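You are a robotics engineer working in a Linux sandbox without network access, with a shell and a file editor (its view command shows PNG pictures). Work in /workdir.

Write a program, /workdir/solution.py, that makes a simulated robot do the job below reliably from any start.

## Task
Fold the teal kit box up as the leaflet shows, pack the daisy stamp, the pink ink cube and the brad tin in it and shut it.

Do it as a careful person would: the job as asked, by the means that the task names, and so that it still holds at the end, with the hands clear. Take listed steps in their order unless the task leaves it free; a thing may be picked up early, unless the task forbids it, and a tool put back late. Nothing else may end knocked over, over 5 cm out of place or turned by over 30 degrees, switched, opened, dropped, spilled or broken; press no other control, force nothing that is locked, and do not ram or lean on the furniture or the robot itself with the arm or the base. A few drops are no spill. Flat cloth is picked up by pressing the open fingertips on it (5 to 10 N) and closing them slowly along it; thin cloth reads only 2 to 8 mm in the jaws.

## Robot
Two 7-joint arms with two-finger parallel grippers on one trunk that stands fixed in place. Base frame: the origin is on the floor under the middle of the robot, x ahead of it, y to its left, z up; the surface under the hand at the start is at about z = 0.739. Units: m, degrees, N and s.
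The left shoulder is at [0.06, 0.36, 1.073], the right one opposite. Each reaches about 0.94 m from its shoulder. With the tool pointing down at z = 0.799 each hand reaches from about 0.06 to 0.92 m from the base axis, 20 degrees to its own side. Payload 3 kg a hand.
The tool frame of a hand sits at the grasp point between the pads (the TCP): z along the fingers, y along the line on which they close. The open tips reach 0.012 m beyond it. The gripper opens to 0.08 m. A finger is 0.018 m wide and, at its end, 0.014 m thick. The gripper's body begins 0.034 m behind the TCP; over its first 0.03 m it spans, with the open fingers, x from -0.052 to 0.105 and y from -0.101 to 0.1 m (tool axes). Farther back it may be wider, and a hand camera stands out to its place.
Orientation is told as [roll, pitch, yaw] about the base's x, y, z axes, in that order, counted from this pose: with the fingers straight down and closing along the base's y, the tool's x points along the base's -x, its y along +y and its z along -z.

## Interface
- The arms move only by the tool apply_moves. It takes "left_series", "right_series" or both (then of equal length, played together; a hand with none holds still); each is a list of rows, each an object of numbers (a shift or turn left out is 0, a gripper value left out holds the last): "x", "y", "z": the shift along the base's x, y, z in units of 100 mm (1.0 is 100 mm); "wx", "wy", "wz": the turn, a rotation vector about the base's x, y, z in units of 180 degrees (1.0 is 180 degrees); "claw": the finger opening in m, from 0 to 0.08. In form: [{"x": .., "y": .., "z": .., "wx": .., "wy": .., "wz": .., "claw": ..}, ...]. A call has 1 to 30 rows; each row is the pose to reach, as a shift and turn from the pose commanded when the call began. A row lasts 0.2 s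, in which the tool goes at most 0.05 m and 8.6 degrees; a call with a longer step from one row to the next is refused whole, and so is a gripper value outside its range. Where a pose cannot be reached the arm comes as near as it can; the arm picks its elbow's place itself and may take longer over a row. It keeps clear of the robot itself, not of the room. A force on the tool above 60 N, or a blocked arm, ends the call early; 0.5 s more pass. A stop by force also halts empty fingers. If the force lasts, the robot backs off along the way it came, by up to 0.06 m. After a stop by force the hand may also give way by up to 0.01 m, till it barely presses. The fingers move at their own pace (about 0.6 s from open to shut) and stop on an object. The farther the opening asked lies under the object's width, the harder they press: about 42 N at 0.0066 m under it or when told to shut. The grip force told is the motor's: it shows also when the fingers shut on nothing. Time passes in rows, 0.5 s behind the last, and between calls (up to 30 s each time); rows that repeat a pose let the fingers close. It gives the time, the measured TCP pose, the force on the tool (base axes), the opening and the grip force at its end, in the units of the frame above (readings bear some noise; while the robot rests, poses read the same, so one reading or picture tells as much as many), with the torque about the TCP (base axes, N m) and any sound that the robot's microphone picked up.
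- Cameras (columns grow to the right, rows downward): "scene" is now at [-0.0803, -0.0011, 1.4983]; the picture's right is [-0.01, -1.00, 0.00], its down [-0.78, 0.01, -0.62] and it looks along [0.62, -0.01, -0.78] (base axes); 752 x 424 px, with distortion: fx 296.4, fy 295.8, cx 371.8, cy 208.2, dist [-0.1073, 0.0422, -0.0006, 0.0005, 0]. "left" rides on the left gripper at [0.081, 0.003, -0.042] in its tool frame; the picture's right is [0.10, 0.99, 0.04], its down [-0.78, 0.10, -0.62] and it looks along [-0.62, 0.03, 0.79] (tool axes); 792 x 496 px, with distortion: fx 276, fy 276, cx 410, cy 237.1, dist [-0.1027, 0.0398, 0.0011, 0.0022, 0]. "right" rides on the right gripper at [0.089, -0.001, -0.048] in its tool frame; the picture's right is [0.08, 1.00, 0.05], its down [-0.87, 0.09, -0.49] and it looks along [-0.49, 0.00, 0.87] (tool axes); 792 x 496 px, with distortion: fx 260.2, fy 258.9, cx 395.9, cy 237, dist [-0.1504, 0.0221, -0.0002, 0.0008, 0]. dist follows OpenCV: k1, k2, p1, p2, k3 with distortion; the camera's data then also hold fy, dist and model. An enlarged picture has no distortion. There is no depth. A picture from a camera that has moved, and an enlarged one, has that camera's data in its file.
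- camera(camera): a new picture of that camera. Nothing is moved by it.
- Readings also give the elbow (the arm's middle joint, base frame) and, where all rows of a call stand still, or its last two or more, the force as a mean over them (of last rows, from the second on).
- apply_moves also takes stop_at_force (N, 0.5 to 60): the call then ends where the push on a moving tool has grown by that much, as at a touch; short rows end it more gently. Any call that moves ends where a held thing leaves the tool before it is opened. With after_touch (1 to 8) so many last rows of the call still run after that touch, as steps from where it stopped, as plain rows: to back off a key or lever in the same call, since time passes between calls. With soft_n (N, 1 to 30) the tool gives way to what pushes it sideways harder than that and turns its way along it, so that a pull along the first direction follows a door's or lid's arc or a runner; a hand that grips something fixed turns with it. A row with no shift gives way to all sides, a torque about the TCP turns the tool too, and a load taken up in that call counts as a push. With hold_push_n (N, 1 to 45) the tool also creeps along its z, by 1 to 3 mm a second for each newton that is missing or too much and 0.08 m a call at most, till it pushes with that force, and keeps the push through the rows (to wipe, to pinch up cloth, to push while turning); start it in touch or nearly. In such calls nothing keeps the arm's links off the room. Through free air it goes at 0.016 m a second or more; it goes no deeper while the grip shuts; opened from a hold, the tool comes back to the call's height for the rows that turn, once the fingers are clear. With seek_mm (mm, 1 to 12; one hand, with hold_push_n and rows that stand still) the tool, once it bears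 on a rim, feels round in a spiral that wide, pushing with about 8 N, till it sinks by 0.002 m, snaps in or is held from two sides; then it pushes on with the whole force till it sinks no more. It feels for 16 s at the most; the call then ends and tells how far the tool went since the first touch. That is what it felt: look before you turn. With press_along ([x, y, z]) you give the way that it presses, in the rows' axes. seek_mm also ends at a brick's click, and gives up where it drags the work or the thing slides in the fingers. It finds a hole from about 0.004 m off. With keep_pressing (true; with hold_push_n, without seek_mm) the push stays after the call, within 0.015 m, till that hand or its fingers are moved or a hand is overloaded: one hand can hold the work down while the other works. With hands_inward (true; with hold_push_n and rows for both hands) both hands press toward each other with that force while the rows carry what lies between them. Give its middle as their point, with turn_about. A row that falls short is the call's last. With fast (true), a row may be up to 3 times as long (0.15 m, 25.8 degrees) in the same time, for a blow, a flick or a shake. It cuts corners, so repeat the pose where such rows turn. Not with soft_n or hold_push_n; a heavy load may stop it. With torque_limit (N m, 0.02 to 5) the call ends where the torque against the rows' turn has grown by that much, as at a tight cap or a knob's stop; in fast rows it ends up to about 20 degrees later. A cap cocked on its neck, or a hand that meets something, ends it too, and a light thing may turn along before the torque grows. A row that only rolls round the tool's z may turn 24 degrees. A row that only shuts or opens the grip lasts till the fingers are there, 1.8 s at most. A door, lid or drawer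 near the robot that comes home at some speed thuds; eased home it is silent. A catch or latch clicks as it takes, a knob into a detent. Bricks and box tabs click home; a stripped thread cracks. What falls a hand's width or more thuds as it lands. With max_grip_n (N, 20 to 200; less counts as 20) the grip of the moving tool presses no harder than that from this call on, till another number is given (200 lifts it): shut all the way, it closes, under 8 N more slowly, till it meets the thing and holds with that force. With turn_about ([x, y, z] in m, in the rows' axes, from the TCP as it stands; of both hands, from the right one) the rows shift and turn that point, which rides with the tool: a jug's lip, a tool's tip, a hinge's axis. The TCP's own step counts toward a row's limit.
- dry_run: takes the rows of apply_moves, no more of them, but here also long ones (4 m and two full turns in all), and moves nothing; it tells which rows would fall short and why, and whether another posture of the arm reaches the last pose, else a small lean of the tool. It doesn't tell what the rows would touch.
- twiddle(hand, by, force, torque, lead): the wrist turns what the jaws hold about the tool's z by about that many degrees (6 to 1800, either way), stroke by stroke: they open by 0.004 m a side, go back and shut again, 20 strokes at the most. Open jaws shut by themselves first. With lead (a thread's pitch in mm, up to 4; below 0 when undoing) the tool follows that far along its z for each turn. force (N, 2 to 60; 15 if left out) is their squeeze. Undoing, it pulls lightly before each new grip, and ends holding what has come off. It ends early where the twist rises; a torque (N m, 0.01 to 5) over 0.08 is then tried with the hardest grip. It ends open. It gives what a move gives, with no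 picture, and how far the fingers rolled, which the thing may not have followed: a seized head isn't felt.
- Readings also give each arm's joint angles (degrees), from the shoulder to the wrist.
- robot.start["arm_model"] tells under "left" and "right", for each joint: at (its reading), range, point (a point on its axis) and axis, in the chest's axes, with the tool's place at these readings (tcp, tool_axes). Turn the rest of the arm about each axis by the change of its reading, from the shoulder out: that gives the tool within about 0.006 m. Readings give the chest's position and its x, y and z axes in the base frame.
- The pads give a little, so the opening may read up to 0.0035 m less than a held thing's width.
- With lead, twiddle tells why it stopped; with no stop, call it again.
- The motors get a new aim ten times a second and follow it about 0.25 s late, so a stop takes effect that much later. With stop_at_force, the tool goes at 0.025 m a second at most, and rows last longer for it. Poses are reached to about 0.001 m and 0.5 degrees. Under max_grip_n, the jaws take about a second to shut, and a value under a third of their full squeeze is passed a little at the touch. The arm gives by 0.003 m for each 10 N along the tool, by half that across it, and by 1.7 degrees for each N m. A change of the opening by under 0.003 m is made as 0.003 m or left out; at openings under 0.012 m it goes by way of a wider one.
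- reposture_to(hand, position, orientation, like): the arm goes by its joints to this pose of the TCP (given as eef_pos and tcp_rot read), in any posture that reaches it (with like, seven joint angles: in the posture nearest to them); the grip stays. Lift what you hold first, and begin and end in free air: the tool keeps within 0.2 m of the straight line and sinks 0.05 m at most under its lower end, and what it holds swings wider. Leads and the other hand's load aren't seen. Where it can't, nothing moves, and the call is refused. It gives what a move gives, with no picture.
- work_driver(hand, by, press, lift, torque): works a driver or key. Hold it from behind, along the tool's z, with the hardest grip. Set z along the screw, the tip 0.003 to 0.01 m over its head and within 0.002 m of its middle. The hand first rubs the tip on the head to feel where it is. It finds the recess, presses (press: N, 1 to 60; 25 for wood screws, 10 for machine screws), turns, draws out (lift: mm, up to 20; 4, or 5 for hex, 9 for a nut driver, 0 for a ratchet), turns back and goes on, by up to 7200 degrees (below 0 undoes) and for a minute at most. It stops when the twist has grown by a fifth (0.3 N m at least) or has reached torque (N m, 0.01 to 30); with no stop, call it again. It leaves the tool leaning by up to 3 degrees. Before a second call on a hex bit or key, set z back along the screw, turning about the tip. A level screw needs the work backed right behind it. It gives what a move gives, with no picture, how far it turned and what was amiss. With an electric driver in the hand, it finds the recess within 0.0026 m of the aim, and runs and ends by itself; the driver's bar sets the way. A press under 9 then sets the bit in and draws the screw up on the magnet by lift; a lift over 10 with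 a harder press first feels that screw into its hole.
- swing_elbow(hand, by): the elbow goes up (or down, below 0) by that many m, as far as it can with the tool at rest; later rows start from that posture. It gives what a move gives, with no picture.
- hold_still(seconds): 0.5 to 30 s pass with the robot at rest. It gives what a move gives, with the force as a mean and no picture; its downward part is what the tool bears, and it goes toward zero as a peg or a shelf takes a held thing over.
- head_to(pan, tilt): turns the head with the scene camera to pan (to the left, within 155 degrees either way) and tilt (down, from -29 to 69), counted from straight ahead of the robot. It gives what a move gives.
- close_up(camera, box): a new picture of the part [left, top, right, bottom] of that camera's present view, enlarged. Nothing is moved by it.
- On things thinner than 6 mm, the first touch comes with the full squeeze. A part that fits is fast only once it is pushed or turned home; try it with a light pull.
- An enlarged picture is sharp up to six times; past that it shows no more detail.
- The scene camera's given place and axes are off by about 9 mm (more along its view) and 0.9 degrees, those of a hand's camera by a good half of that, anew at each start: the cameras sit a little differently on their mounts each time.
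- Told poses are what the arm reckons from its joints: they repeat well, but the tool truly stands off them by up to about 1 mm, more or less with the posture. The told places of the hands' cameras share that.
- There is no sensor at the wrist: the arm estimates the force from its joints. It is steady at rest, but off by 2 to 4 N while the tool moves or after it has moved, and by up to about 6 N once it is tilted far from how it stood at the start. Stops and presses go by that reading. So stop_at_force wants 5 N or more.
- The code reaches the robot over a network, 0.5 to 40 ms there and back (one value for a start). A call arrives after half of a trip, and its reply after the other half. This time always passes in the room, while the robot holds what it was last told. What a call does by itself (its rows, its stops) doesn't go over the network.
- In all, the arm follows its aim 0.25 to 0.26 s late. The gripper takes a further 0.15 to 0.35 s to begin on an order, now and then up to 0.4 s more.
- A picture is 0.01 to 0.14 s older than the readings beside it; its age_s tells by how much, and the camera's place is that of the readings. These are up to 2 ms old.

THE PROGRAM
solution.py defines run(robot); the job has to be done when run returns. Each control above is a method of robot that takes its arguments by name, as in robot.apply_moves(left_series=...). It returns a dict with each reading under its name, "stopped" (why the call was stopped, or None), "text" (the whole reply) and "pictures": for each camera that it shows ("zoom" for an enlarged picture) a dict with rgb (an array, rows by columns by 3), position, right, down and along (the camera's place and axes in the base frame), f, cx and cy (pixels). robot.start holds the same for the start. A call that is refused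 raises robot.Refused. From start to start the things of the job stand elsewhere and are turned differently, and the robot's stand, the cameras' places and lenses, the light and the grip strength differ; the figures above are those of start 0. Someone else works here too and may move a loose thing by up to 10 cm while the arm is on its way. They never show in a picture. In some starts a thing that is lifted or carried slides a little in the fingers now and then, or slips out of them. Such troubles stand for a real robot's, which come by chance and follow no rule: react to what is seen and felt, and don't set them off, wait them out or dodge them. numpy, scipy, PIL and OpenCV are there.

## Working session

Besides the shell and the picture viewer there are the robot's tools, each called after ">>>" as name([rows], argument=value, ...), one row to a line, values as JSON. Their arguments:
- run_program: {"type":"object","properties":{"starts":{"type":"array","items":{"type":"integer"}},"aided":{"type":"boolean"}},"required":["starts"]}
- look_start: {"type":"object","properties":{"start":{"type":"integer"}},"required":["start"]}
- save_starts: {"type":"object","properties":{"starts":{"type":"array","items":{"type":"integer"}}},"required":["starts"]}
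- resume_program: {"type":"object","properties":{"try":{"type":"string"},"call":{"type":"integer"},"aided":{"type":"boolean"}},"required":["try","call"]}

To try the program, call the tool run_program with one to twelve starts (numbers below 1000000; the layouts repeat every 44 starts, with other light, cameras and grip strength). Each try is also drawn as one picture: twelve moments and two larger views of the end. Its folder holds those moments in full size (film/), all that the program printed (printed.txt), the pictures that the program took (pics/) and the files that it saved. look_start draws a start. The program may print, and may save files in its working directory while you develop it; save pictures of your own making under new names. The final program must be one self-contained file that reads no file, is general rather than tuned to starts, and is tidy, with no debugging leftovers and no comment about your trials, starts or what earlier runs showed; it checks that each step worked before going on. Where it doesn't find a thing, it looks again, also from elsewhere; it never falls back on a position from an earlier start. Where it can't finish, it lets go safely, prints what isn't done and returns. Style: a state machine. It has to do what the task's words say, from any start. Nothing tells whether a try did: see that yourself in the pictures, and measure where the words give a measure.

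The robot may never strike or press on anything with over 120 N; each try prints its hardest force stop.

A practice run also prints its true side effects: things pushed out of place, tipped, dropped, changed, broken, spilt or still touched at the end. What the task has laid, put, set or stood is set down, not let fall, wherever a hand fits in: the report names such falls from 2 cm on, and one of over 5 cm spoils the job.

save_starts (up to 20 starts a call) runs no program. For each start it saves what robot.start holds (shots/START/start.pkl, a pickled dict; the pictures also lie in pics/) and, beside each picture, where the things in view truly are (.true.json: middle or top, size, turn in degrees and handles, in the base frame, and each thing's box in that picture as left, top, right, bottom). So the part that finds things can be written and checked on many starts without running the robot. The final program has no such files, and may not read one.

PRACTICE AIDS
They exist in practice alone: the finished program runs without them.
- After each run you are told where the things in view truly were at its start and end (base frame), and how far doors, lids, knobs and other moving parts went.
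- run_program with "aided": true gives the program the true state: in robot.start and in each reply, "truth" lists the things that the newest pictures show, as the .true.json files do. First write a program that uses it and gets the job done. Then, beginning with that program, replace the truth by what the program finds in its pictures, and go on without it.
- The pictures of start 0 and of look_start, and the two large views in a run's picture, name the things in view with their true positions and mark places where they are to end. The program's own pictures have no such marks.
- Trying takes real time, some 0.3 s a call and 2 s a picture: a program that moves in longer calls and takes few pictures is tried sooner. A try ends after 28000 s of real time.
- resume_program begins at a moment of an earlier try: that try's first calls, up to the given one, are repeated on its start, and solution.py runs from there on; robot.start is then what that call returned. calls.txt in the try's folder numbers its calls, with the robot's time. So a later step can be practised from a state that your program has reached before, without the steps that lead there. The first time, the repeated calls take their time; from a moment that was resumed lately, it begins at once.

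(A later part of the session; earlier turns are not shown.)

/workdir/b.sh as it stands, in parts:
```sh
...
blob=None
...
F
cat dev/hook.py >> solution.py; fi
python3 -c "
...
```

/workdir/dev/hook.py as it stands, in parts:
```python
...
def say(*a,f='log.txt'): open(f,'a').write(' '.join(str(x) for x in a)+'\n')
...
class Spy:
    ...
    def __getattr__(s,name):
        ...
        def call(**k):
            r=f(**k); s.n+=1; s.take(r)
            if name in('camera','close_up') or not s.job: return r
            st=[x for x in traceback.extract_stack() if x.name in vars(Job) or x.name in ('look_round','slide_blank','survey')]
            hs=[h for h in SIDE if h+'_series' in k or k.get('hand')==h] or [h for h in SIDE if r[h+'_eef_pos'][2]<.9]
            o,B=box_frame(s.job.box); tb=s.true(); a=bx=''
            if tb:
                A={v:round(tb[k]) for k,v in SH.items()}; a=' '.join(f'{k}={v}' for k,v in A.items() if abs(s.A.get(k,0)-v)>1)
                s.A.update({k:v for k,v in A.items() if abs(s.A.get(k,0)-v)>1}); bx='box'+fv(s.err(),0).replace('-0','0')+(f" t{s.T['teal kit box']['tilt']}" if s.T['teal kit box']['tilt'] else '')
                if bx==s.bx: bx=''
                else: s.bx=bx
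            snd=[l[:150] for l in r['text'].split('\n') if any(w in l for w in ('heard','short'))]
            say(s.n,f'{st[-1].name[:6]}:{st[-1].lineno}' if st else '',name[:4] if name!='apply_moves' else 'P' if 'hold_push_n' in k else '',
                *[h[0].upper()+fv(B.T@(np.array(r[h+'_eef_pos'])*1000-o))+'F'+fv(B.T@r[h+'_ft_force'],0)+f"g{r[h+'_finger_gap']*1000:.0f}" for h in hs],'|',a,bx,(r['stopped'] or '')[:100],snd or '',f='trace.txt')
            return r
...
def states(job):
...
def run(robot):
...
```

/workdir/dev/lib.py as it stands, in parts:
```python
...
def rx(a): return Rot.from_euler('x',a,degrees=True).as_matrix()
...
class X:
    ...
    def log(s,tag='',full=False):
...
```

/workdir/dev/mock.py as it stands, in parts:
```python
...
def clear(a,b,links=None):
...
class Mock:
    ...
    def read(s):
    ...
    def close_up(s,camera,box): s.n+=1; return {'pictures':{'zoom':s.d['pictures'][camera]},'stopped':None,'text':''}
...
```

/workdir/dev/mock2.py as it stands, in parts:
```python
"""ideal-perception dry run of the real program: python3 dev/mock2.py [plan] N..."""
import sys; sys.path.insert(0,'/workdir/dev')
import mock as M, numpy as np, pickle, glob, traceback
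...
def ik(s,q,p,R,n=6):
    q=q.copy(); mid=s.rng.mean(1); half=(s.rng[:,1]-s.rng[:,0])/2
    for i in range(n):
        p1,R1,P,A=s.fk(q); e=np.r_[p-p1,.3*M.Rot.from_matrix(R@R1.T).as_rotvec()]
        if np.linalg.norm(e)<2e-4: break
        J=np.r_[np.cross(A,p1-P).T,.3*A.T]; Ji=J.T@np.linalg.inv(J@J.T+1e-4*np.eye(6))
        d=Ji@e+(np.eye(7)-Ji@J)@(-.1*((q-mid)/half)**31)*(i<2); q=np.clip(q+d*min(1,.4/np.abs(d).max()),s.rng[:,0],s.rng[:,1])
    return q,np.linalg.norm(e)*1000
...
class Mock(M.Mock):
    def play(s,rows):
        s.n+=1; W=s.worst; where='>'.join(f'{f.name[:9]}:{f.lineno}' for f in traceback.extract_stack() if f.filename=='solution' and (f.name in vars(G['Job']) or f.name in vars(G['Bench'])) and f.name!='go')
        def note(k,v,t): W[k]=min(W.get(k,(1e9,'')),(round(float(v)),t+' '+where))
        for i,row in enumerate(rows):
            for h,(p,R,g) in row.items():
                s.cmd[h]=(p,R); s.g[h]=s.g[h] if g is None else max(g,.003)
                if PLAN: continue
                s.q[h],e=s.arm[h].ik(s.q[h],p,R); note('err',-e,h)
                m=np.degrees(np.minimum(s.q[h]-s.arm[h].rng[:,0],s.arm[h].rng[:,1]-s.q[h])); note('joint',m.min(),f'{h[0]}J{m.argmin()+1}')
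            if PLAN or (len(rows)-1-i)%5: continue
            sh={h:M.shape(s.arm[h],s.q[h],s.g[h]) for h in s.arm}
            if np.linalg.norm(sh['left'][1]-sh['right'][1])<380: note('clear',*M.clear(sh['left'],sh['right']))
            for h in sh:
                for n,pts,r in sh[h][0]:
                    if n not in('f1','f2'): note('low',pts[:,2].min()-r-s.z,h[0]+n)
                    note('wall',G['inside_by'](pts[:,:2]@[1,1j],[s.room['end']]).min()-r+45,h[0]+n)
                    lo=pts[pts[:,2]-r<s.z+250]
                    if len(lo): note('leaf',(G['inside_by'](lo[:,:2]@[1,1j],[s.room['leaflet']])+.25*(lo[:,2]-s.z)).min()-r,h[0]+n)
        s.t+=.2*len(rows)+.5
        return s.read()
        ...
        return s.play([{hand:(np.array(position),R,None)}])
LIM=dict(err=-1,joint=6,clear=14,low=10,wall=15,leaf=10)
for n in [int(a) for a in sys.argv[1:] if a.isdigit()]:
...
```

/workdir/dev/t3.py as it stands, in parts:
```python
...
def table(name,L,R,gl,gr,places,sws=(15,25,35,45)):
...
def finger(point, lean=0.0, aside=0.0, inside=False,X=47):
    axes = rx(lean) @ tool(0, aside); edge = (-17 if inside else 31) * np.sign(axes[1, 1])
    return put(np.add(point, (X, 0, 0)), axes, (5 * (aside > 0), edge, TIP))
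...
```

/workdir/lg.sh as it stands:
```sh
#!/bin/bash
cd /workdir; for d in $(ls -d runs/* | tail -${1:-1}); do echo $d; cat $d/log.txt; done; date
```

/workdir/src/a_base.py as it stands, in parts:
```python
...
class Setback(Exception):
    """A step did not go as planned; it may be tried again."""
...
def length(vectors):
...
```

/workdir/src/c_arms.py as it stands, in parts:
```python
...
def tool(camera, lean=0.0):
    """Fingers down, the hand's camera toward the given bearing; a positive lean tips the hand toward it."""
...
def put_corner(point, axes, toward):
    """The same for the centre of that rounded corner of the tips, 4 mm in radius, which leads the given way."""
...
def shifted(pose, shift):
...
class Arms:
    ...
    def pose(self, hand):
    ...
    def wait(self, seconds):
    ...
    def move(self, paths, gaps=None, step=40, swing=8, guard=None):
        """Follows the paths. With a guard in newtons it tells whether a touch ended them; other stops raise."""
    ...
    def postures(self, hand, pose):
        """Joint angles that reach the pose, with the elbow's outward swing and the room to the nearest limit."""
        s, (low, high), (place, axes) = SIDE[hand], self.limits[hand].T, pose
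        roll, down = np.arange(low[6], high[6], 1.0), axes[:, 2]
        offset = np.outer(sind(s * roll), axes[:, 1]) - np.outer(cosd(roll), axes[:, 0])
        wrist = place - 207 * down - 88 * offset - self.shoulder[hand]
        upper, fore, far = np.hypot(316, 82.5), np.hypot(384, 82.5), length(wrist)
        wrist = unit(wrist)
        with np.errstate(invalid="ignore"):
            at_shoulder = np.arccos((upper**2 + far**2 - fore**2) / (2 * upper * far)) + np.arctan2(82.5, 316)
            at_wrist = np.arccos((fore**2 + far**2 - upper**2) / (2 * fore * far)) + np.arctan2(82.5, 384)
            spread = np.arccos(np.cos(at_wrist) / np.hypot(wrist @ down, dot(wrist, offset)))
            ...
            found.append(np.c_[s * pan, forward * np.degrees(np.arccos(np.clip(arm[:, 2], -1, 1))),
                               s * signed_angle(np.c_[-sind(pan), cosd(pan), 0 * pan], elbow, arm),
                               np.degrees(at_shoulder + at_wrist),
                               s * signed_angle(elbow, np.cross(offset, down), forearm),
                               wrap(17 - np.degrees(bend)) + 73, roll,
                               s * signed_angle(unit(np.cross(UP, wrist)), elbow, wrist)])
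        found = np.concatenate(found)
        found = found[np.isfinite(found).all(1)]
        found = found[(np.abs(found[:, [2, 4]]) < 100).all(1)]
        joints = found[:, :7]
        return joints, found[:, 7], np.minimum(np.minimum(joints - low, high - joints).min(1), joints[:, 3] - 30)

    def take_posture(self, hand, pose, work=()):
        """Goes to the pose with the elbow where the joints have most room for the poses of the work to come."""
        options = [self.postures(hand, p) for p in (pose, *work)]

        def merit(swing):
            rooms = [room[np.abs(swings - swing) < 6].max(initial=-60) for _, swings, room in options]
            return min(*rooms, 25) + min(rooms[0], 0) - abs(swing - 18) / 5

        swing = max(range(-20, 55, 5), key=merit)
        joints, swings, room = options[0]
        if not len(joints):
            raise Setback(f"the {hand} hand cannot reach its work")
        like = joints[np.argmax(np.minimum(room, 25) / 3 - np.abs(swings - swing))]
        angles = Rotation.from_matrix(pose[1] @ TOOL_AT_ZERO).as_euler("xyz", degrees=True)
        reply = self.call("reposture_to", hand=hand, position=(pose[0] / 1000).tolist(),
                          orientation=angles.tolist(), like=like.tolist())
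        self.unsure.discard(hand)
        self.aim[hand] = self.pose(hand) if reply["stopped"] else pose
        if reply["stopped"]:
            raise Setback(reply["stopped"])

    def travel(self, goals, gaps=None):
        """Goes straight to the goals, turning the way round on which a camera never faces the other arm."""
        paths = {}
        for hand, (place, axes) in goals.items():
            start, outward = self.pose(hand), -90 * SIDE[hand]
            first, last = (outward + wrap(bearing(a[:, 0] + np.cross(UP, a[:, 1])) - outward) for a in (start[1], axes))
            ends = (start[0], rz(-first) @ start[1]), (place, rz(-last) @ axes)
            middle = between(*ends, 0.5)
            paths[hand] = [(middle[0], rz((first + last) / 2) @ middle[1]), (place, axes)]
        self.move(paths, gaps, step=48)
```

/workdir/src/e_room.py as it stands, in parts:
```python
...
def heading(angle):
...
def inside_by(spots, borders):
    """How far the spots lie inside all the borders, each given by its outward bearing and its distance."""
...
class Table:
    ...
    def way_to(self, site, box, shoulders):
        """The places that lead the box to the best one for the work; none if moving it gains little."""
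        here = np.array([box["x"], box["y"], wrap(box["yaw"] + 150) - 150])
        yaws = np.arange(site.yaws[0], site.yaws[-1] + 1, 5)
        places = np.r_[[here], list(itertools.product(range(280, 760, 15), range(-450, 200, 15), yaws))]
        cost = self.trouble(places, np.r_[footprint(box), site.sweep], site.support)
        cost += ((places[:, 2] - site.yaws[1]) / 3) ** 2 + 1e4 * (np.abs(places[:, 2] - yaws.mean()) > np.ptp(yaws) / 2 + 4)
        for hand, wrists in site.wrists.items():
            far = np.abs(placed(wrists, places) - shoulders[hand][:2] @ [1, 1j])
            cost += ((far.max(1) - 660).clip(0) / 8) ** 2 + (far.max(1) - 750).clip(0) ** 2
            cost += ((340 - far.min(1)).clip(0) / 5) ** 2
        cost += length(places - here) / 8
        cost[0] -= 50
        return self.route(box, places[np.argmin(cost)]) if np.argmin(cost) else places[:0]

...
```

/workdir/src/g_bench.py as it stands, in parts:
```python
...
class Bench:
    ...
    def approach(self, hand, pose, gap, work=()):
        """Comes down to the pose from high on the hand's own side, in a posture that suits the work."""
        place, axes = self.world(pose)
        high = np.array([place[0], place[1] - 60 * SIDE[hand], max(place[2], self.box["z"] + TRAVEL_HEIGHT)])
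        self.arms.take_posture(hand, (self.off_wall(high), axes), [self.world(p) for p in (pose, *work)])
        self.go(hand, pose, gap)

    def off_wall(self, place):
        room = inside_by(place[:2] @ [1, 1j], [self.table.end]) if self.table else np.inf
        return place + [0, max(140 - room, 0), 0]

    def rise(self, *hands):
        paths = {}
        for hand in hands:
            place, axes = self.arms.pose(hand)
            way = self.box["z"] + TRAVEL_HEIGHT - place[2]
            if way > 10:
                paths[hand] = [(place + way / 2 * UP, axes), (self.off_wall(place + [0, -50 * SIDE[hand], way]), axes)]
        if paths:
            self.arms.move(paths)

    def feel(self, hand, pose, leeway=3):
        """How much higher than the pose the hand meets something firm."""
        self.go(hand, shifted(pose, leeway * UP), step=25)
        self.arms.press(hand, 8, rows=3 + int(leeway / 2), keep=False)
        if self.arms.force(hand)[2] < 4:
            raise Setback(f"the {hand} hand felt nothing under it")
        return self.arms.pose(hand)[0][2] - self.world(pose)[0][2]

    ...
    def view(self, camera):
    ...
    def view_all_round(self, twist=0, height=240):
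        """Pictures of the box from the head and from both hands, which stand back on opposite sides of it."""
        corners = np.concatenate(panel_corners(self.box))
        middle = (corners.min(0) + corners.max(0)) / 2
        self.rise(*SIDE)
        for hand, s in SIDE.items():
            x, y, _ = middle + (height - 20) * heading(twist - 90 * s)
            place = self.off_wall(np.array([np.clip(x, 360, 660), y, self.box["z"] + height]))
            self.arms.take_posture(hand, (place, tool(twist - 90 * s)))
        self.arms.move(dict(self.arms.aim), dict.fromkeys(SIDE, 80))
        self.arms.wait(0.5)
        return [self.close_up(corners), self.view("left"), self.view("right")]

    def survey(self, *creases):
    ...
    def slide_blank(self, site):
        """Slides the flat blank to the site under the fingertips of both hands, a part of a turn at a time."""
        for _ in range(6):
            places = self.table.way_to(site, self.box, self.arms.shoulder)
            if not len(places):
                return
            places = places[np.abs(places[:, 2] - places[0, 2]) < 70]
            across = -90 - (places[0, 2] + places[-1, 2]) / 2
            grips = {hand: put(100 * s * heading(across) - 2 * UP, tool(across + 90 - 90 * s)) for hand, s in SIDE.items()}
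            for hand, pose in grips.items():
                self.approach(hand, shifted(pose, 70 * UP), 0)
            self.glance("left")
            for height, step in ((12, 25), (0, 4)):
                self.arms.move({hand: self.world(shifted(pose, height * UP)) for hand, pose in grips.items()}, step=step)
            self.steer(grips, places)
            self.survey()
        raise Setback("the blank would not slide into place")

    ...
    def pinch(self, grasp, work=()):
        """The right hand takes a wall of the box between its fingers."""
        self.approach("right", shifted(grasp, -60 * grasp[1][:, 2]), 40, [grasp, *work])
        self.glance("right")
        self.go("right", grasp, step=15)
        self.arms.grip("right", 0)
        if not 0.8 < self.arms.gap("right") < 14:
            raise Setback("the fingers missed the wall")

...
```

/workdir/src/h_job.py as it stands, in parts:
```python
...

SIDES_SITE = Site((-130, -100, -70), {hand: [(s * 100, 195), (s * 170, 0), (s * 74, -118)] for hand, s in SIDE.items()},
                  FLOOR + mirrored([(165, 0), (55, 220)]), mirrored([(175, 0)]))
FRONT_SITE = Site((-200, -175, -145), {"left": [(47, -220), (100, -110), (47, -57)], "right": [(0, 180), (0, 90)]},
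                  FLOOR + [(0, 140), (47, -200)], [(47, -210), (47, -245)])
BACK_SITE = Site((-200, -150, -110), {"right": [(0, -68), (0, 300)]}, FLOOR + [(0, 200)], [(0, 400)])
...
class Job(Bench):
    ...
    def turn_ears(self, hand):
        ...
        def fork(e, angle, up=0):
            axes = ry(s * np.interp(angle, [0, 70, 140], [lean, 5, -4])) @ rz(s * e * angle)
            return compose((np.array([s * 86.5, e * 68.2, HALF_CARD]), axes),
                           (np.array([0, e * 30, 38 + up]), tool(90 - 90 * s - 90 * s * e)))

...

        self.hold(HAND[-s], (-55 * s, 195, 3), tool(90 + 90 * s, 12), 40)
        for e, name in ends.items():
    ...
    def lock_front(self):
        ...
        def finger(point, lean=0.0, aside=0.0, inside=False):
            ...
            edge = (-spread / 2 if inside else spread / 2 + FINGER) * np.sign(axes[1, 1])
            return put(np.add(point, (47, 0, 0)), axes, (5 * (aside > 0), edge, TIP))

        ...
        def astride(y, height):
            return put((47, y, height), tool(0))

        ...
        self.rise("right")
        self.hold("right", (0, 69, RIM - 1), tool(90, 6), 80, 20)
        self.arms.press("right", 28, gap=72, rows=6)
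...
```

```bash
cd /workdir && export OMP_NUM_THREADS=1 OPENBLAS_NUM_THREADS=1; cat > dev/ed.py <<'E'
def ed(f,*pairs):
    p='/workdir/'+(f if '/' in f else 'src/'+f+'.py'); s=open(p).read()
    for a,b in zip(pairs[::2],pairs[1::2]):
        if isinstance(a,tuple):
            i=s.index(a[0]); j=s.index(a[1],i) if a[1] else len(s); s=s[:i]+b+s[j:]
        elif a not in s: print('MISSING in',f,':',a[:70])
        else: s=s.replace(a,b)
    open(p,'w').write(s)
E
cd dev; python3 - <<'E'
from ed import ed
ed('c_arms','high[6], 1.0)','high[6], 0.25)','abs(swing - 18) / 5','abs(swing - 30) / 3','range(-20, 55, 5)','range(-20, 45, 5)','min(*rooms, 25)','min(*rooms, 20)')
ed('h_job','Site((-130, -100, -70)','Site((-120, -100, -80)','(47, -220), (100, -110), (47, -57)','(-52, -220), (-105, -110), (-52, -57)','(0, 140), (47, -200)], [(47, -210), (47, -245)]','(0, 140), (-52, -200)], [(-52, -210), (-52, -245)]',
 'rx(lean) @ tool(0, aside)','rx(lean) @ tool(180, aside)','np.add(point, (47, 0, 0))','np.add(point, (-52, 0, 0))','put((47, y, height), tool(0))','put((-50, y, height), tool(180))',
 '(0, 69, RIM - 1), tool(90, 6)','(0, 72, RIM - 1), tool(90, 10)','(-55 * s, 195, 3), tool(90 + 90 * s, 12)','(-62 * s, 195, 3), tool(90 + 90 * s, 16)')
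ed('g_bench','''        for hand, s in SIDE.items():
            x, y, _ = middle + (height - 20) * heading(twist - 90 * s)
            place = self.off_wall(np.array([np.clip(x, 360, 660), y, self.box["z"] + height]))
            self.arms.take_posture(hand, (place, tool(twist - 90 * s)))
        self.arms.move(dict(self.arms.aim), dict.fromkeys(SIDE, 80))
        self.arms.wait(0.5)
        return [self.close_up(corners), self.view("left"), self.view("right")]
''','''        for hand in sorted(SIDE, key=lambda h: SIDE[h] * (middle - self.arms.pose(h)[0])[1]):
            camera = twist - 90 * SIDE[hand]
            x, y, _ = middle + (height - 20) * heading(camera)
            place = self.off_wall(np.array([np.clip(x, 360, 660), y, self.box["z"] + height]))
            self.arms.take_posture(hand, (place, tool(camera)))
        self.arms.move(dict(self.arms.aim), dict.fromkeys(SIDE, 80))
        self.arms.wait(0.5)
        views = [self.close_up(corners), self.view("left"), self.view("right")]
        self.arms.move({hand: (self.off_wall(place - [0, 110 * SIDE[hand], 0]), axes)
                        for hand, (place, axes) in self.arms.aim.items()})
        return views
''','''        self.rise(*SIDE)
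        for hand, s in SIDE.items():
            self.arms.take_posture(hand, (np.array([450, -450 * s, self.box["z"] + 300]), tool(180)))
''','''        self.park(*SIDE)
''','''    def feel(self''','''    def park(self, *hands):
        self.rise(*hands)
        for hand in hands:
            self.arms.take_posture(hand, (np.array([480, -450 * SIDE[hand], self.box["z"] + 280]), tool(-130 * SIDE[hand])))

    def feel(self''','''        self.approach("right", shifted(grasp, -60''','''        self.park("left")
        self.approach("right", shifted(grasp, -60''')
ed('dev/mock2.py','''J=np.r_[np.cross(A,p1-P).T,.3*A.T]; Ji=J.T@np.linalg.inv(J@J.T+1e-4*np.eye(6))''','''J=np.r_[np.cross(A,p1-P).T,.3*A.T]; Ji=J.T@np.linalg.inv(J@J.T+1e-4*np.eye(6))
        stuck=(np.abs(q-mid)>half-.01)&((Ji@e)*(q-mid)>0); J=J*~stuck; Ji=J.T@np.linalg.inv(J@J.T+1e-4*np.eye(6))''','n=6','n=10',"note('clear',*M.clear(sh['left'],sh['right']))","note('clear',*M.clear(sh['left'],sh['right'],False)); note('link',*M.clear(sh['left'],sh['right'],True))","clear=14","clear=10,link=18")
E
cd ..; (python3 dev/mock2.py 0 22 12 > /tmp/a.txt 2>&1 &  python3 dev/mock2.py 32 33 13 > /tmp/b.txt 2>&1; wait); cat /tmp/a.txt /tmp/b.txt | cut -c1-170
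```

```text
0 (415,-60,-100) (400,-60,-175) (430,-60,-150) (370,-60,-105) (430,-60,-180) calls 319 t 660
   raise the left side: joint 1 rJ1 raise_sid:1002>crease:985>hold:797
   raise the right side: link -3 l7/l5 raise_sid:1002>crease:993
   turn the left ears in: joint 0 lJ1 turn_ears:1022>approach:764
   turn the right ears in: joint 0 rJ1 turn_ears:1024
   lock the front wall: joint 0 rJ1 lock_fron:1066>hold:797
   raise the back wall: joint 2 rJ2 raise_bac:1104>tilt_tray:1098
   shut the lid: joint 0 rJ1 shut:1146
22 (445,-255,-80)r739 (610,90,-175)p-34 (520,-150,-155)p5 (370,-165,-100) (400,-180,-180) calls 333 t 701
   raise the left side: joint 4 rJ4 raise_sid:1001>slide_bla:875>approach:764
   raise the left side: link -16 l6/l5 raise_sid:1001>slide_bla:879>steer:887
   turn the left ears in: link 17 body/l5 turn_ears:1037
   turn the right ears in: joint 0 rJ1 turn_ears:1026
   lock the front wall: err -172 right lock_fron:1060>unpinch:901
   lock the front wall: joint 0 rJ1 lock_fron:1059>steer:887
   fold the flap: leaf -6 rbody fold_flap:1118>crease:992
12 (475,-210,-80) (415,-285,-175) (445,-285,-150) (340,-120,-105) (445,-135,-180) calls 319 t 664
   turn the right ears in: joint 1 rJ1 turn_ears:1026
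   lock the front wall: err -14 right lock_fron:1061>view_all_:813>rise:778
   lock the front wall: joint 0 rJ1 lock_fron:1059>steer:887
32 (520,-150,-85)r756s9 (550,-105,-170) (460,-150,-95)r757 (565,-60,-175) calls 318 t 662
   raise the left side: link 11 l5/body raise_sid:1001>slide_bla:875>approach:764
   turn the right ears in: joint 1 rJ1 turn_ears:1026
   turn the right ears in: link 8 l5/l5 turn_ears:1034
   raise the back wall: joint 1 rJ2 raise_bac:1104>tilt_tray:1098
   fold the flap: link 4 l6/l5 fold_flap:1118>crease:992
33 (430,-180,-95) (400,-240,-175) (400,-240,-150) (310,-120,-115) (385,-120,-180) calls 331 t 683
   raise the left side: joint 0 rJ1 raise_sid:1002>crease:985>hold:797
   raise the left side: link -17 l7/l5 raise_sid:1001>slide_bla:879>steer:887
   turn the right ears in: joint -3 rJ4 turn_ears:1022>approach:763
   lock the front wall: err -34 right lock_fron:1061>view_all_:813>rise:778
   lock the front wall: joint 0 rJ1 lock_fron:1059>steer:887
   raise the back wall: joint 3 rJ1 raise_bac:1106>tilt_tray:1098
   fold the left wing: joint 3 rJ1 fold_wing:1115>crease:985>hold:797
   set the tray upright: joint 0 rJ1 set_uprig:1123>tilt_tray:1098
13 (475,-210,-85)r752 (445,-195,-175) (445,-195,-150) (295,-75,-100) (385,-75,-180) calls 331 t 685
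   raise the left side: link -20 l7/l5 raise_sid:1001>slide_bla:879>steer:887
   turn the right ears in: joint 1 rJ1 turn_ears:1026
   turn the right ears in: link 15 l5/l5 turn_ears:1034
   lock the front wall: joint 0 rJ1 lock_fron:1059>steer:887
   raise the back wall: joint 2 rJ1 raise_bac:1108>steer:887
   fold the left wing: joint 4 rJ1 fold_wing:1115>crease:985>hold:797
   shut the lid: joint 2 rJ1 shut:1146
```

```bash
cd /workdir && export OMP_NUM_THREADS=1 OPENBLAS_NUM_THREADS=1; cd dev; python3 - <<'E'
from ed import ed
ed('c_arms','found = found[(np.abs(found[:, [2, 4]]) < 100).all(1)]','found = found[np.abs(found[:, 4]) < 120]',
('        def merit(swing):','        angles = Rotation.from_matrix(pose[1] @'),'''        def merit(choice):
            rooms = [room[(np.abs(swings - choice[0]) < 5) & (joints[:, 1] * choice[1] > 0)].max(initial=-60)
                     for joints, swings, room in options]
            return min(*rooms, 20) + min(rooms[0], 0) - abs(choice[0] - 30) / 3 + choice[1]

        swing, forward = max(itertools.product(range(-20, 45, 5), (1, -1)), key=merit)
        joints, swings, room = options[0]
        if not len(joints):
            raise Setback(f"the {hand} hand cannot reach its work")
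        like = joints[np.argmax(np.minimum(room, 20) / 3 - np.abs(swings - swing) + 20 * np.sign(joints[:, 1] * forward))]
''',('    def travel(',None),'\n')
ed('e_room','length(places - here) / 8','length((places - here)[:, :2]) / 4')
ed('g_bench','places[0, 2]) < 70','places[0, 2]) < 60','put(100 * s * heading(across) - 2 * UP, tool(across + 90 - 90 * s)) for hand, s in SIDE.items()}','put_corner(100 * s * heading(across) + 2 * UP, tool(across + 90 - 90 * s, 12), -UP)\n                     for hand, s in SIDE.items()}')
ed('dev/hook.py','''            say(s.n,f'{st[-1]''','''            say(s.n,*[r[h+'_joint angles'] for h in SIDE],k.get('like',''),f='joints.txt')
            say(s.n,f'{st[-1]''')
E
cd ..; (python3 dev/mock2.py 0 22 12 > /tmp/a.txt 2>&1 &  python3 dev/mock2.py 32 33 13 > /tmp/b.txt 2>&1; wait); cat /tmp/a.txt /tmp/b.txt | cut -c1-170; ./b.sh dev "cheat=1,strict=1"
```

```text
0 (415,-60,-100) (400,-60,-175) (415,-60,-155) (385,-60,-105) (430,-60,-180) calls 318 t 658
   raise the right side: link -3 l7/l5 raise_sid:993>crease:984
   turn the right ears in: joint 0 rJ4 turn_ears:1013>approach:753
   raise the back wall: joint 2 rJ2 raise_bac:1095>tilt_tray:1089
22 (445,-255,-80)r739 (370,-315,-160) (370,-165,-100) (385,-180,-175) calls 329 t 675
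   raise the left side: joint 1 rJ4 raise_sid:992>slide_bla:866>approach:754
   turn the left ears in: link 17 body/l5 turn_ears:1028
   turn the right ears in: joint 0 rJ4 turn_ears:1023>approach:754
   lock the front wall: err -20 right lock_fron:1052>view_all_:803>rise:768
   lock the front wall: joint 0 rJ3 lock_fron:1052>view_all_:803>rise:768
   raise the back wall: joint 1 rJ1 raise_bac:1095>tilt_tray:1089
   fold the flap: leaf -6 rbody fold_flap:1109>crease:983
12 (475,-210,-80) (415,-285,-175) (430,-285,-155) (340,-120,-105) (430,-135,-180) calls 320 t 665
   turn the right ears in: joint 4 rJ4 turn_ears:1023>approach:754
   lock the front wall: err -14 right lock_fron:1052>view_all_:803>rise:768
   lock the front wall: joint 0 rJ2 lock_fron:1052>view_all_:803>rise:768
   raise the back wall: joint 1 rJ1 raise_bac:1095>tilt_tray:1089
32 (520,-150,-85)r756s9 (550,-120,-170) (460,-150,-95)r757 (565,-60,-175) calls 318 t 661
   turn the right ears in: link 7 l5/l5 turn_ears:1025
   raise the back wall: joint 2 rJ2 raise_bac:1095>tilt_tray:1089
   fold the flap: link 4 l6/l5 fold_flap:1109>crease:983
33 (430,-180,-95) (385,-195,-170) (325,-120,-115) (385,-120,-180) calls 343 t 702
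   turn the right ears in: joint -3 rJ4 turn_ears:1013>approach:753
   lock the front wall: err -15 right lock_fron:1052>view_all_:803>rise:768
   lock the front wall: joint 0 rJ2 lock_fron:1052>view_all_:803>rise:768
13 (475,-210,-85)r752 (460,-195,-175) (460,-195,-150) (295,-75,-100) (385,-75,-180) calls 331 t 684
   turn the right ears in: joint 4 rJ4 turn_ears:1023>approach:754
   turn the right ears in: link 14 l5/l5 turn_ears:1025
   lock the front wall: joint 5 rJ4 lock_fron:1051>unpinch:893
   shut the lid: joint 5 rJ4 shut:1128
```

```bash
cd /workdir && export OMP_NUM_THREADS=1 OPENBLAS_NUM_THREADS=1; cd dev; python3 - <<'E'
from ed import ed
ed('g_bench',('    def off_wall','    def rise'),'''    def roomy(self, hand, place, axes):
        """The pose in free air, moved away from the wall and from the hand's own shoulder where these are near."""
        if self.table:
            place = place + [0, max(140 - inside_by(place[:2] @ [1, 1j], [self.table.end]), 0), 0]
        ahead, aside, _ = place - 200 * axes[:, 2] - self.arms.shoulder[hand]
        return place + [max(np.sqrt(max(360**2 - aside**2, 0)) - ahead, 0), 0, 0], axes

''','(self.off_wall(high), axes)','self.roomy(hand, high, axes)','(self.off_wall(place + [0, -50 * SIDE[hand], way]), axes)','self.roomy(hand, place + [0, -50 * SIDE[hand], way], axes)',
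'''            place = self.off_wall(np.array([np.clip(x, 360, 660), y, self.box["z"] + height]))
            self.arms.take_posture(hand, (place, tool(camera)))''','''            place = np.array([np.clip(x, 360, 660), y, self.box["z"] + height])
            self.arms.take_posture(hand, self.roomy(hand, place, tool(camera)))''','(self.off_wall(place - [0, 110 * SIDE[hand], 0]), axes)','self.roomy(hand, place - [0, 110 * SIDE[hand], 0], axes)')
ed('e_room','((340 - far.min(1)).clip(0) / 5)','((350 - far.min(1)).clip(0) / 4)')
ed('h_job','"right": [(0, 180), (0, 90)]','"right": [(0, 180), (115, 0)]')
E
cd ..; (python3 dev/mock2.py 22 12 > /tmp/a.txt 2>&1 &  python3 dev/mock2.py 33 13 > /tmp/b.txt 2>&1; wait); cat /tmp/a.txt /tmp/b.txt | cut -c1-170; ./b.sh dev "cheat=1,strict=1"
```

```text
22 (445,-255,-80)r739 (610,90,-175)p-34 (520,-150,-155)p5 (385,-165,-100) (400,-180,-175) calls 333 t 700
   raise the left side: joint 1 rJ4 raise_sid:995>slide_bla:869>approach:754
   turn the left ears in: link 17 body/l5 turn_ears:1031
   turn the right ears in: joint 0 rJ4 turn_ears:1026>approach:754
   fold the flap: leaf -21 rbody fold_flap:1112>crease:986
12 (490,-210,-80)r746 (505,-270,-170)r745 (355,-120,-105) (430,-135,-180) calls 318 t 661
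   turn the left ears in: link 17 body/l5 turn_ears:1031
33 (430,-180,-95) (355,0,-180) (385,-75,-150) (325,-120,-115) (385,-135,-175) calls 344 t 704
   turn the right ears in: joint 0 rJ4 turn_ears:1016>approach:754
   lock the front wall: joint 0 rJ1 lock_fron:1055>view_all_:806>rise:771
   raise the back wall: joint 3 rJ2 raise_bac:1098>tilt_tray:1092
13 (475,-210,-85)r752 (475,-165,-170) (295,-75,-100) (385,-75,-175) calls 332 t 685
   turn the right ears in: joint 4 rJ4 turn_ears:1026>approach:754
   turn the right ears in: link 14 l5/l5 turn_ears:1028
   raise the back wall: joint 2 rJ2 raise_bac:1098>tilt_tray:1092
   raise the back wall: wall 10 rfore raise_bac:1098>tilt_tray:1092
```

>>> run_program(starts=[17,0,24], aided=true)

```text
start 17: the program ran to its end; ended at 261 s after 156 calls; force stops 1, the hardest at 65 N; side effects: kit box lid is still touched; kit box left back ear is still touched; picture: runs/043_start17/film.png
truly, at the start (base frame, m): teal kit box middle [0.505, -0.032, 0.751], turned -88.0 degrees; daisy stamp middle [0.418, 0.217, 0.765], turned -20.0 degrees; teal kit box inside top [0.507, -0.032, 0.752], turned -88.0 degrees; pink ink cube middle [0.412, 0.287, 0.766], turned 36.0 degrees; brad tin middle [0.438, 0.399, 0.765], turned 20.0 degrees; teal kit box front wall middle [0.409, -0.036, 0.751], turned to -0.0 degrees (shut 90.0, open 0.0); teal kit box wall top middle [0.381, -0.038, 0.751], turned to -0.0 degrees (shut 90.0, open 0.0); teal kit box inner wall middle [0.354, -0.039, 0.751], turned to -0.0 degrees (shut 90.0, open 0.0); teal kit box right front ear middle [0.412, -0.147, 0.751], turned to -0.0 degrees (shut 90.0, open 0.0); teal kit box left front ear middle [0.403, 0.074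, 0.751], turned to -0.0 degrees (shut 90.0, open 0.0); teal kit box right side middle [0.51, -0.144, 0.751], turned to 0.0 degrees (shut 90.0, open 0.0); teal kit box left side middle [0.5, 0.079, 0.751], turned to -0.0 degrees (shut 90.0, open 0.0); kit goods board middle [0.423, 0.299, 0.752], turned 165.0 degrees; teal kit box back wall middle [0.601, -0.028, 0.751], turned to -0.0 degrees (shut 90.0, open 0.0); teal kit box right back ear middle [0.605, -0.139, 0.751], turned to 0.0 degrees (shut 90.0, open 0.0); teal kit box left back ear middle [0.596, 0.082, 0.751], turned to 0.0 degrees (shut 90.0, open 0.0)
truly, at the end (base frame, m): teal kit box middle [0.466, -0.004, 0.751], turned -98.0 degrees; daisy stamp middle [0.418, 0.217, 0.765], turned -20.0 degrees; teal kit box inside top [0.468, -0.004, 0.752], turned -98.0 degrees; pink ink cube middle [0.412, 0.287, 0.766], turned 36.0 degrees; brad tin middle [0.438, 0.399, 0.765], turned 20.0 degrees; teal kit box left back ear middle [0.541, 0.048, 0.778], turned to 91.6 degrees (shut 90.0, open 0.0); teal kit box right lid wing middle [0.642, -0.129, 0.751], turned to 0.4 degrees (shut 90.0, open 0.0); teal kit box lid middle [0.652, -0.029, 0.751], turned to -0.0 degrees (shut 90.0, open 0.0); teal kit box left side middle [0.478, 0.084, 0.775], turned to 84.7 degrees (shut 90.0, open 0.0); teal kit box back wall middle [0.562, -0.017, 0.751], turned to 0.0 degrees (shut 90.0, open 0.0); teal kit box lid flap middle [0.738, -0.04, 0.751], turned to 0.1 degrees (shut 90.0, open 0.0); teal kit box right back ear middle [0.549, -0.11, 0.774], turned to -0.4 degrees (shut 90.0, open 0.0); teal kit box left front ear middle [0.395, 0.068, 0.778], turned to 65.8 degrees (shut 90.0, open 0.0); teal kit box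 left lid wing middle [0.668, 0.07, 0.751], turned to 0.2 degrees (shut 90.0, open 0.0); teal kit box right side middle [0.454, -0.097, 0.774], turned to 73.0 degrees (shut 90.0, open 0.0); teal kit box front wall middle [0.371, 0.009, 0.751], turned to 0.0 degrees (shut 90.0, open 0.0)
truly, parts that move: teal kit box front wall turns from 90 (shut) to 0 (open) degrees: -0 at the start, -0.3 to 0.2 on the way, 0 at the end; teal kit box wall top turns from 90 (shut) to 0 (open) degrees: -0 at the start, -0 to -0 on the way, -0 at the end; teal kit box inner wall turns from 90 (shut) to 0 (open) degrees: -0 at the start, -0 to -0 on the way, -0 at the end; teal kit box right front ear turns from 90 (shut) to 0 (open) degrees: -0 at the start, -3.6 to 0.1 on the way, -1.1 at the end; teal kit box left front ear turns from 90 (shut) to 0 (open) degrees: -0 at the start, -3.3 to 119.2 on the way, 65.8 at the end; teal kit box right side turns from 90 (shut) to 0 (open) degrees: 0 at the start, 0 to 136.3 on the way, 73 at the end; teal kit box left side turns from 90 (shut) to 0 (open) degrees: -0 at the start, -0 to 136.1 on the way, 84.7 at the end; teal kit box back wall turns from 90 (shut) to 0 (open) degrees: -0 at the start, -0 to 4 on the way, 0 at the end

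start 0: the program ran to its end; ended at 257 s after 154 calls; force stops 1, the hardest at 60 N; side effects: kit box lid is still touched; kit box left back ear is still touched; picture: runs/043_start0/film.png
truly, at the start (base frame, m): teal kit box middle [0.492, -0.189, 0.741], turned -45.0 degrees; daisy stamp middle [0.675, 0.104, 0.755], turned -36.0 degrees; teal kit box inside top [0.494, -0.188, 0.742], turned -45.0 degrees; pink ink cube middle [0.612, 0.163, 0.754], turned -105.0 degrees; brad tin middle [0.527, 0.157, 0.755], turned -147.0 degrees; teal kit box right front ear middle [0.502, -0.336, 0.741], turned to -0.0 degrees (shut 90.0, open 0.0); teal kit box right side middle [0.571, -0.267, 0.741], turned to 0.0 degrees (shut 90.0, open 0.0); teal kit box front wall middle [0.424, -0.257, 0.741], turned to -0.0 degrees (shut 90.0, open 0.0); teal kit box wall top middle [0.405, -0.277, 0.741], turned to -0.0 degrees (shut 90.0, open 0.0); teal kit box right back ear middle [0.638, -0.199, 0.741], turned to 0.0 degrees (shut 90.0, open 0.0); teal kit box inner wall middle [0.385, -0.296, 0.741], turned to -0.0 degrees (shut 90.0, open 0.0); kit goods board middle [0.607, 0.15, 0.742], turned -114.0 degrees; teal kit box back wall middle [0.56, -0.121, 0.741], turned to -0.0 degrees (shut 90.0, open 0.0); teal kit box left front ear middle [0.345, -0.18, 0.741], turned to -0.0 degrees (shut 90.0, open 0.0); teal kit box left side middle [0.414, -0.11, 0.741], turned to -0.0 degrees (shut 90.0, open 0.0); teal kit box right lid wing middle [0.698, -0.125, 0.741], turned to 0.0 degrees (shut 90.0, open 0.0)
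truly, at the end (base frame, m): teal kit box middle [0.416, -0.041, 0.741], turned -91.0 degrees; daisy stamp middle [0.675, 0.105, 0.755], turned -36.0 degrees; teal kit box inside top [0.418, -0.041, 0.742], turned -91.0 degrees; pink ink cube middle [0.612, 0.164, 0.754], turned -105.0 degrees; brad tin middle [0.527, 0.157, 0.755], turned -147.0 degrees; teal kit box left back ear middle [0.492, 0.021, 0.768], turned to 75.2 degrees (shut 90.0, open 0.0); teal kit box right lid wing middle [0.604, -0.145, 0.741], turned to 0.6 degrees (shut 90.0, open 0.0); teal kit box lid middle [0.603, -0.044, 0.741], turned to -0.0 degrees (shut 90.0, open 0.0); teal kit box back wall middle [0.512, -0.042, 0.741], turned to 0.0 degrees (shut 90.0, open 0.0); teal kit box left side middle [0.418, 0.048, 0.765], turned to 84.2 degrees (shut 90.0, open 0.0); teal kit box lid flap middle [0.69, -0.046, 0.741], turned to 0.7 degrees (shut 90.0, open 0.0); teal kit box right back ear middle [0.51, -0.134, 0.765], turned to -1.4 degrees (shut 90.0, open 0.0); teal kit box left lid wing middle [0.608, 0.056, 0.741], turned to 0.2 degrees (shut 90.0, open 0.0); teal kit box left front ear middle [0.34, 0.022, 0.768], turned to 72.8 degrees (shut 90.0, open 0.0); teal kit box right side middle [0.414, -0.132, 0.765], turned to 79.7 degrees (shut 90.0, open 0.0); kit goods board middle [0.607, 0.15, 0.742], turned -114.0 degrees
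truly, parts that move: teal kit box right front ear turns from 90 (shut) to 0 (open) degrees: -0 at the start, -7.3 to 0.1 on the way, -0.9 at the end; teal kit box right side turns from 90 (shut) to 0 (open) degrees: 0 at the start, 0 to 138 on the way, 79.7 at the end; teal kit box front wall turns from 90 (shut) to 0 (open) degrees: -0 at the start, -0 to 1 on the way, 0.2 at the end; teal kit box wall top turns from 90 (shut) to 0 (open) degrees: -0 at the start, -0 to -0 on the way, -0 at the end; teal kit box right back ear turns from 90 (shut) to 0 (open) degrees: 0 at the start, -7.3 to 0.1 on the way, -1.4 at the end; teal kit box inner wall turns from 90 (shut) to 0 (open) degrees: -0 at the start, -0 to -0 on the way, -0 at the end; teal kit box back wall turns from 90 (shut) to 0 (open) degrees: -0 at the start, -0.4 to 4.9 on the way, 0 at the end; teal kit box left front ear turns from 90 (shut) to 0 (open) degrees: -0 at the start, -1.9 to 124 on the way, 72.8 at the end

start 24: the program ran to its end; ended at 227 s after 152 calls; force stops 1, the hardest at 60 N; side effects: kit box is still touched; picture: runs/043_start24/film.png
truly, at the start (base frame, m): teal kit box middle [0.484, -0.031, 0.746], turned 180.0 degrees; daisy stamp middle [0.504, 0.37, 0.76], turned -65.0 degrees; teal kit box inside top [0.484, -0.033, 0.747], turned 180.0 degrees; pink ink cube middle [0.517, 0.304, 0.759], turned 112.0 degrees; brad tin middle [0.541, 0.2, 0.759], turned -51.0 degrees; teal kit box back wall middle [0.483, -0.127, 0.746], turned to -0.0 degrees (shut 90.0, open 0.0); kit goods board middle [0.528, 0.29, 0.747], turned 9.0 degrees; teal kit box right side middle [0.372, -0.031, 0.746], turned to 0.0 degrees (shut 90.0, open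 0.0); teal kit box left side middle [0.595, -0.032, 0.746], turned to -0.0 degrees (shut 90.0, open 0.0); teal kit box front wall middle [0.484, 0.065, 0.746], turned to -0.0 degrees (shut 90.0, open 0.0); teal kit box right back ear middle [0.372, -0.126, 0.746], turned to 0.0 degrees (shut 90.0, open 0.0); teal kit box left back ear middle [0.594, -0.128, 0.746], turned to 0.0 degrees (shut 90.0, open 0.0); teal kit box wall top middle [0.484, 0.093, 0.746], turned to -0.0 degrees (shut 90.0, open 0.0); teal kit box right front ear middle [0.373, 0.067, 0.746], turned to -0.0 degrees (shut 90.0, open 0.0); teal kit box left front ear middle [0.595, 0.066, 0.746], turned to -0.0 degrees (shut 90.0, open 0.0); teal kit box lid middle [0.482, -0.218, 0.746], turned to 0.0 degrees (shut 90.0, open 0.0)
truly, at the end (base frame, m): teal kit box middle [0.433, -0.045, 0.746], turned -102.0 degrees; daisy stamp middle [0.504, 0.37, 0.76], turned -65.0 degrees; teal kit box inside top [0.435, -0.046, 0.747], turned -102.0 degrees; pink ink cube middle [0.517, 0.304, 0.759], turned 112.0 degrees; brad tin middle [0.541, 0.2, 0.759], turned -51.0 degrees; teal kit box right side middle [0.409, -0.154, 0.746], turned to 1.2 degrees (shut 90.0, open 0.0); teal kit box left side middle [0.453, 0.043, 0.77], turned to 80.5 degrees (shut 90.0, open 0.0); teal kit box back wall middle [0.527, -0.066, 0.746], turned to 0.0 degrees (shut 90.0, open 0.0); teal kit box front wall middle [0.339, -0.025, 0.746], turned to 0.0 degrees (shut 90.0, open 0.0); teal kit box right back ear middle [0.503, -0.174, 0.746], turned to 0.0 degrees (shut 90.0, open 0.0); teal kit box right front ear middle [0.314, -0.133, 0.746], turned to 0.0 degrees (shut 90.0, open 0.0); teal kit box left back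 ear middle [0.546, 0.023, 0.77], turned to -1.0 degrees (shut 90.0, open 0.0); teal kit box left front ear middle [0.357, 0.065, 0.77], turned to -1.0 degrees (shut 90.0, open 0.0); teal kit box wall top middle [0.312, -0.019, 0.746], turned to 0.2 degrees (shut 90.0, open 0.0); teal kit box inner wall middle [0.285, -0.013, 0.746], turned to -0.0 degrees (shut 90.0, open 0.0); teal kit box lid middle [0.616, -0.085, 0.746], turned to -0.0 degrees (shut 90.0, open 0.0)
truly, parts that move: teal kit box back wall turns from 90 (shut) to 0 (open) degrees: -0 at the start, -0 to -0 on the way, 0 at the end; teal kit box right side turns from 90 (shut) to 0 (open) degrees: 0 at the start, 0 to 1.2 on the way, 1.2 at the end; teal kit box left side turns from 90 (shut) to 0 (open) degrees: -0 at the start, -0 to 136.6 on the way, 80.5 at the end; teal kit box front wall turns from 90 (shut) to 0 (open) degrees: -0 at the start, -0 to -0 on the way, 0 at the end; teal kit box right back ear turns from 90 (shut) to 0 (open) degrees: 0 at the start, 0 to 0 on the way, 0 at the end; teal kit box left back ear turns from 90 (shut) to 0 (open) degrees: 0 at the start, -4.2 to 0.1 on the way, -1 at the end; teal kit box wall top turns from 90 (shut) to 0 (open) degrees: -0 at the start, -0 to 0.2 on the way, 0.2 at the end; teal kit box right front ear turns from 90 (shut) to 0 (open) degrees: -0 at the start, -0 to -0 on the way, 0 at the end
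```

```bash
cd /workdir && ./lg.sh 3 | cut -c1-220
```

```text
runs/043_start0
#0 0s == find the box
#40 survey (493,-188,-45) err(0.1,-1.1,-0.2)
#40 56s == raise the left side
#58 survey (433,-50,-95) err(-0.3,-0.4,-0.2)
#88 survey (434,-51,-95) err(0.4,-0.7,-0.2) LS=79/80
#88 133s == raise the right side
#118 survey (435,-50,-95) err(-0.2,-0.7,-0.3) RS=81/81
#118 185s == turn the left ears in
#126 glance  err(-1.8,3.1,0.3)
#154 SETBACK stopped in row 12 (right hand): the force on the tool passed its limit at 60 N (the readings are from after the stop); the commanded pose is now the measured one ['turn_ears:1029', 'go:747', 'move:297']
#154 END 257s RS=80 LS=84 RFE=-1 LFE=73 RBE=-1 LBE=75 FW=0 WT=-0 IW=-0 BW=0 LID=-0 RW=1 LW=0 FL=1
runs/043_start17
#0 0s == find the box
#40 survey (506,-32,-87) err(0.0,-1.1,-0.6)
#40 55s == raise the left side
#58 survey (461,-16,-95) err(0.3,-0.8,-0.0)
#62 glance  err(1.1,-2.9,0.4)
#88 survey (461,-17,-95) err(-0.6,-1.0,0.0) LS=80/80
#88 127s == raise the right side
#118 survey (462,-17,-95) err(0.2,-0.9,0.1) RS=80/80
#118 179s == turn the left ears in
#126 glance  err(-4.7,2.0,1.5)
#156 SETBACK stopped in row 4 (left hand): the force on the tool passed its limit at 65 N (the readings are from after the stop); the commanded pose is now the measured one ['turn_ears:1031', 'go:747', 'move:297']
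#156 END 261s RS=73 LS=85 RFE=-1 LFE=66 RBE=-0 LBE=92 FW=0 WT=-0 IW=-0 BW=0 LID=-0 RW=0 LW=0 FL=0
runs/043_start24
#0 0s == find the box
#40 survey (484,-30,180) err(0.3,0.5,0.3)
#40 57s == raise the left side
#58 survey (443,-62,-130) err(1.0,-0.2,0.3)
#76 survey (433,-45,-102) err(0.8,-1.0,0.2)
#106 survey (433,-46,-102) err(1.5,-1.0,0.2) LS=-1/0
#106 153s == raise the left side
#136 survey (433,-47,-102) err(1.3,-1.0,0.3) LS=80/80
#136 206s == raise the right side
#152 SETBACK stopped in row 5 (left hand): the force on the tool passed its limit at 60 N (the readings are from after the stop); the commanded pose is now the measured one ['raise_side:996', 'crease:984', 'go:747']
#152 END 227s RS=1 LS=80 RFE=0 LFE=-1 RBE=0 LBE=-1 FW=0 WT=0 IW=-0 BW=0 LID=-0 RW=0 LW=0 FL=0
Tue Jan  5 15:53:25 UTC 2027
```

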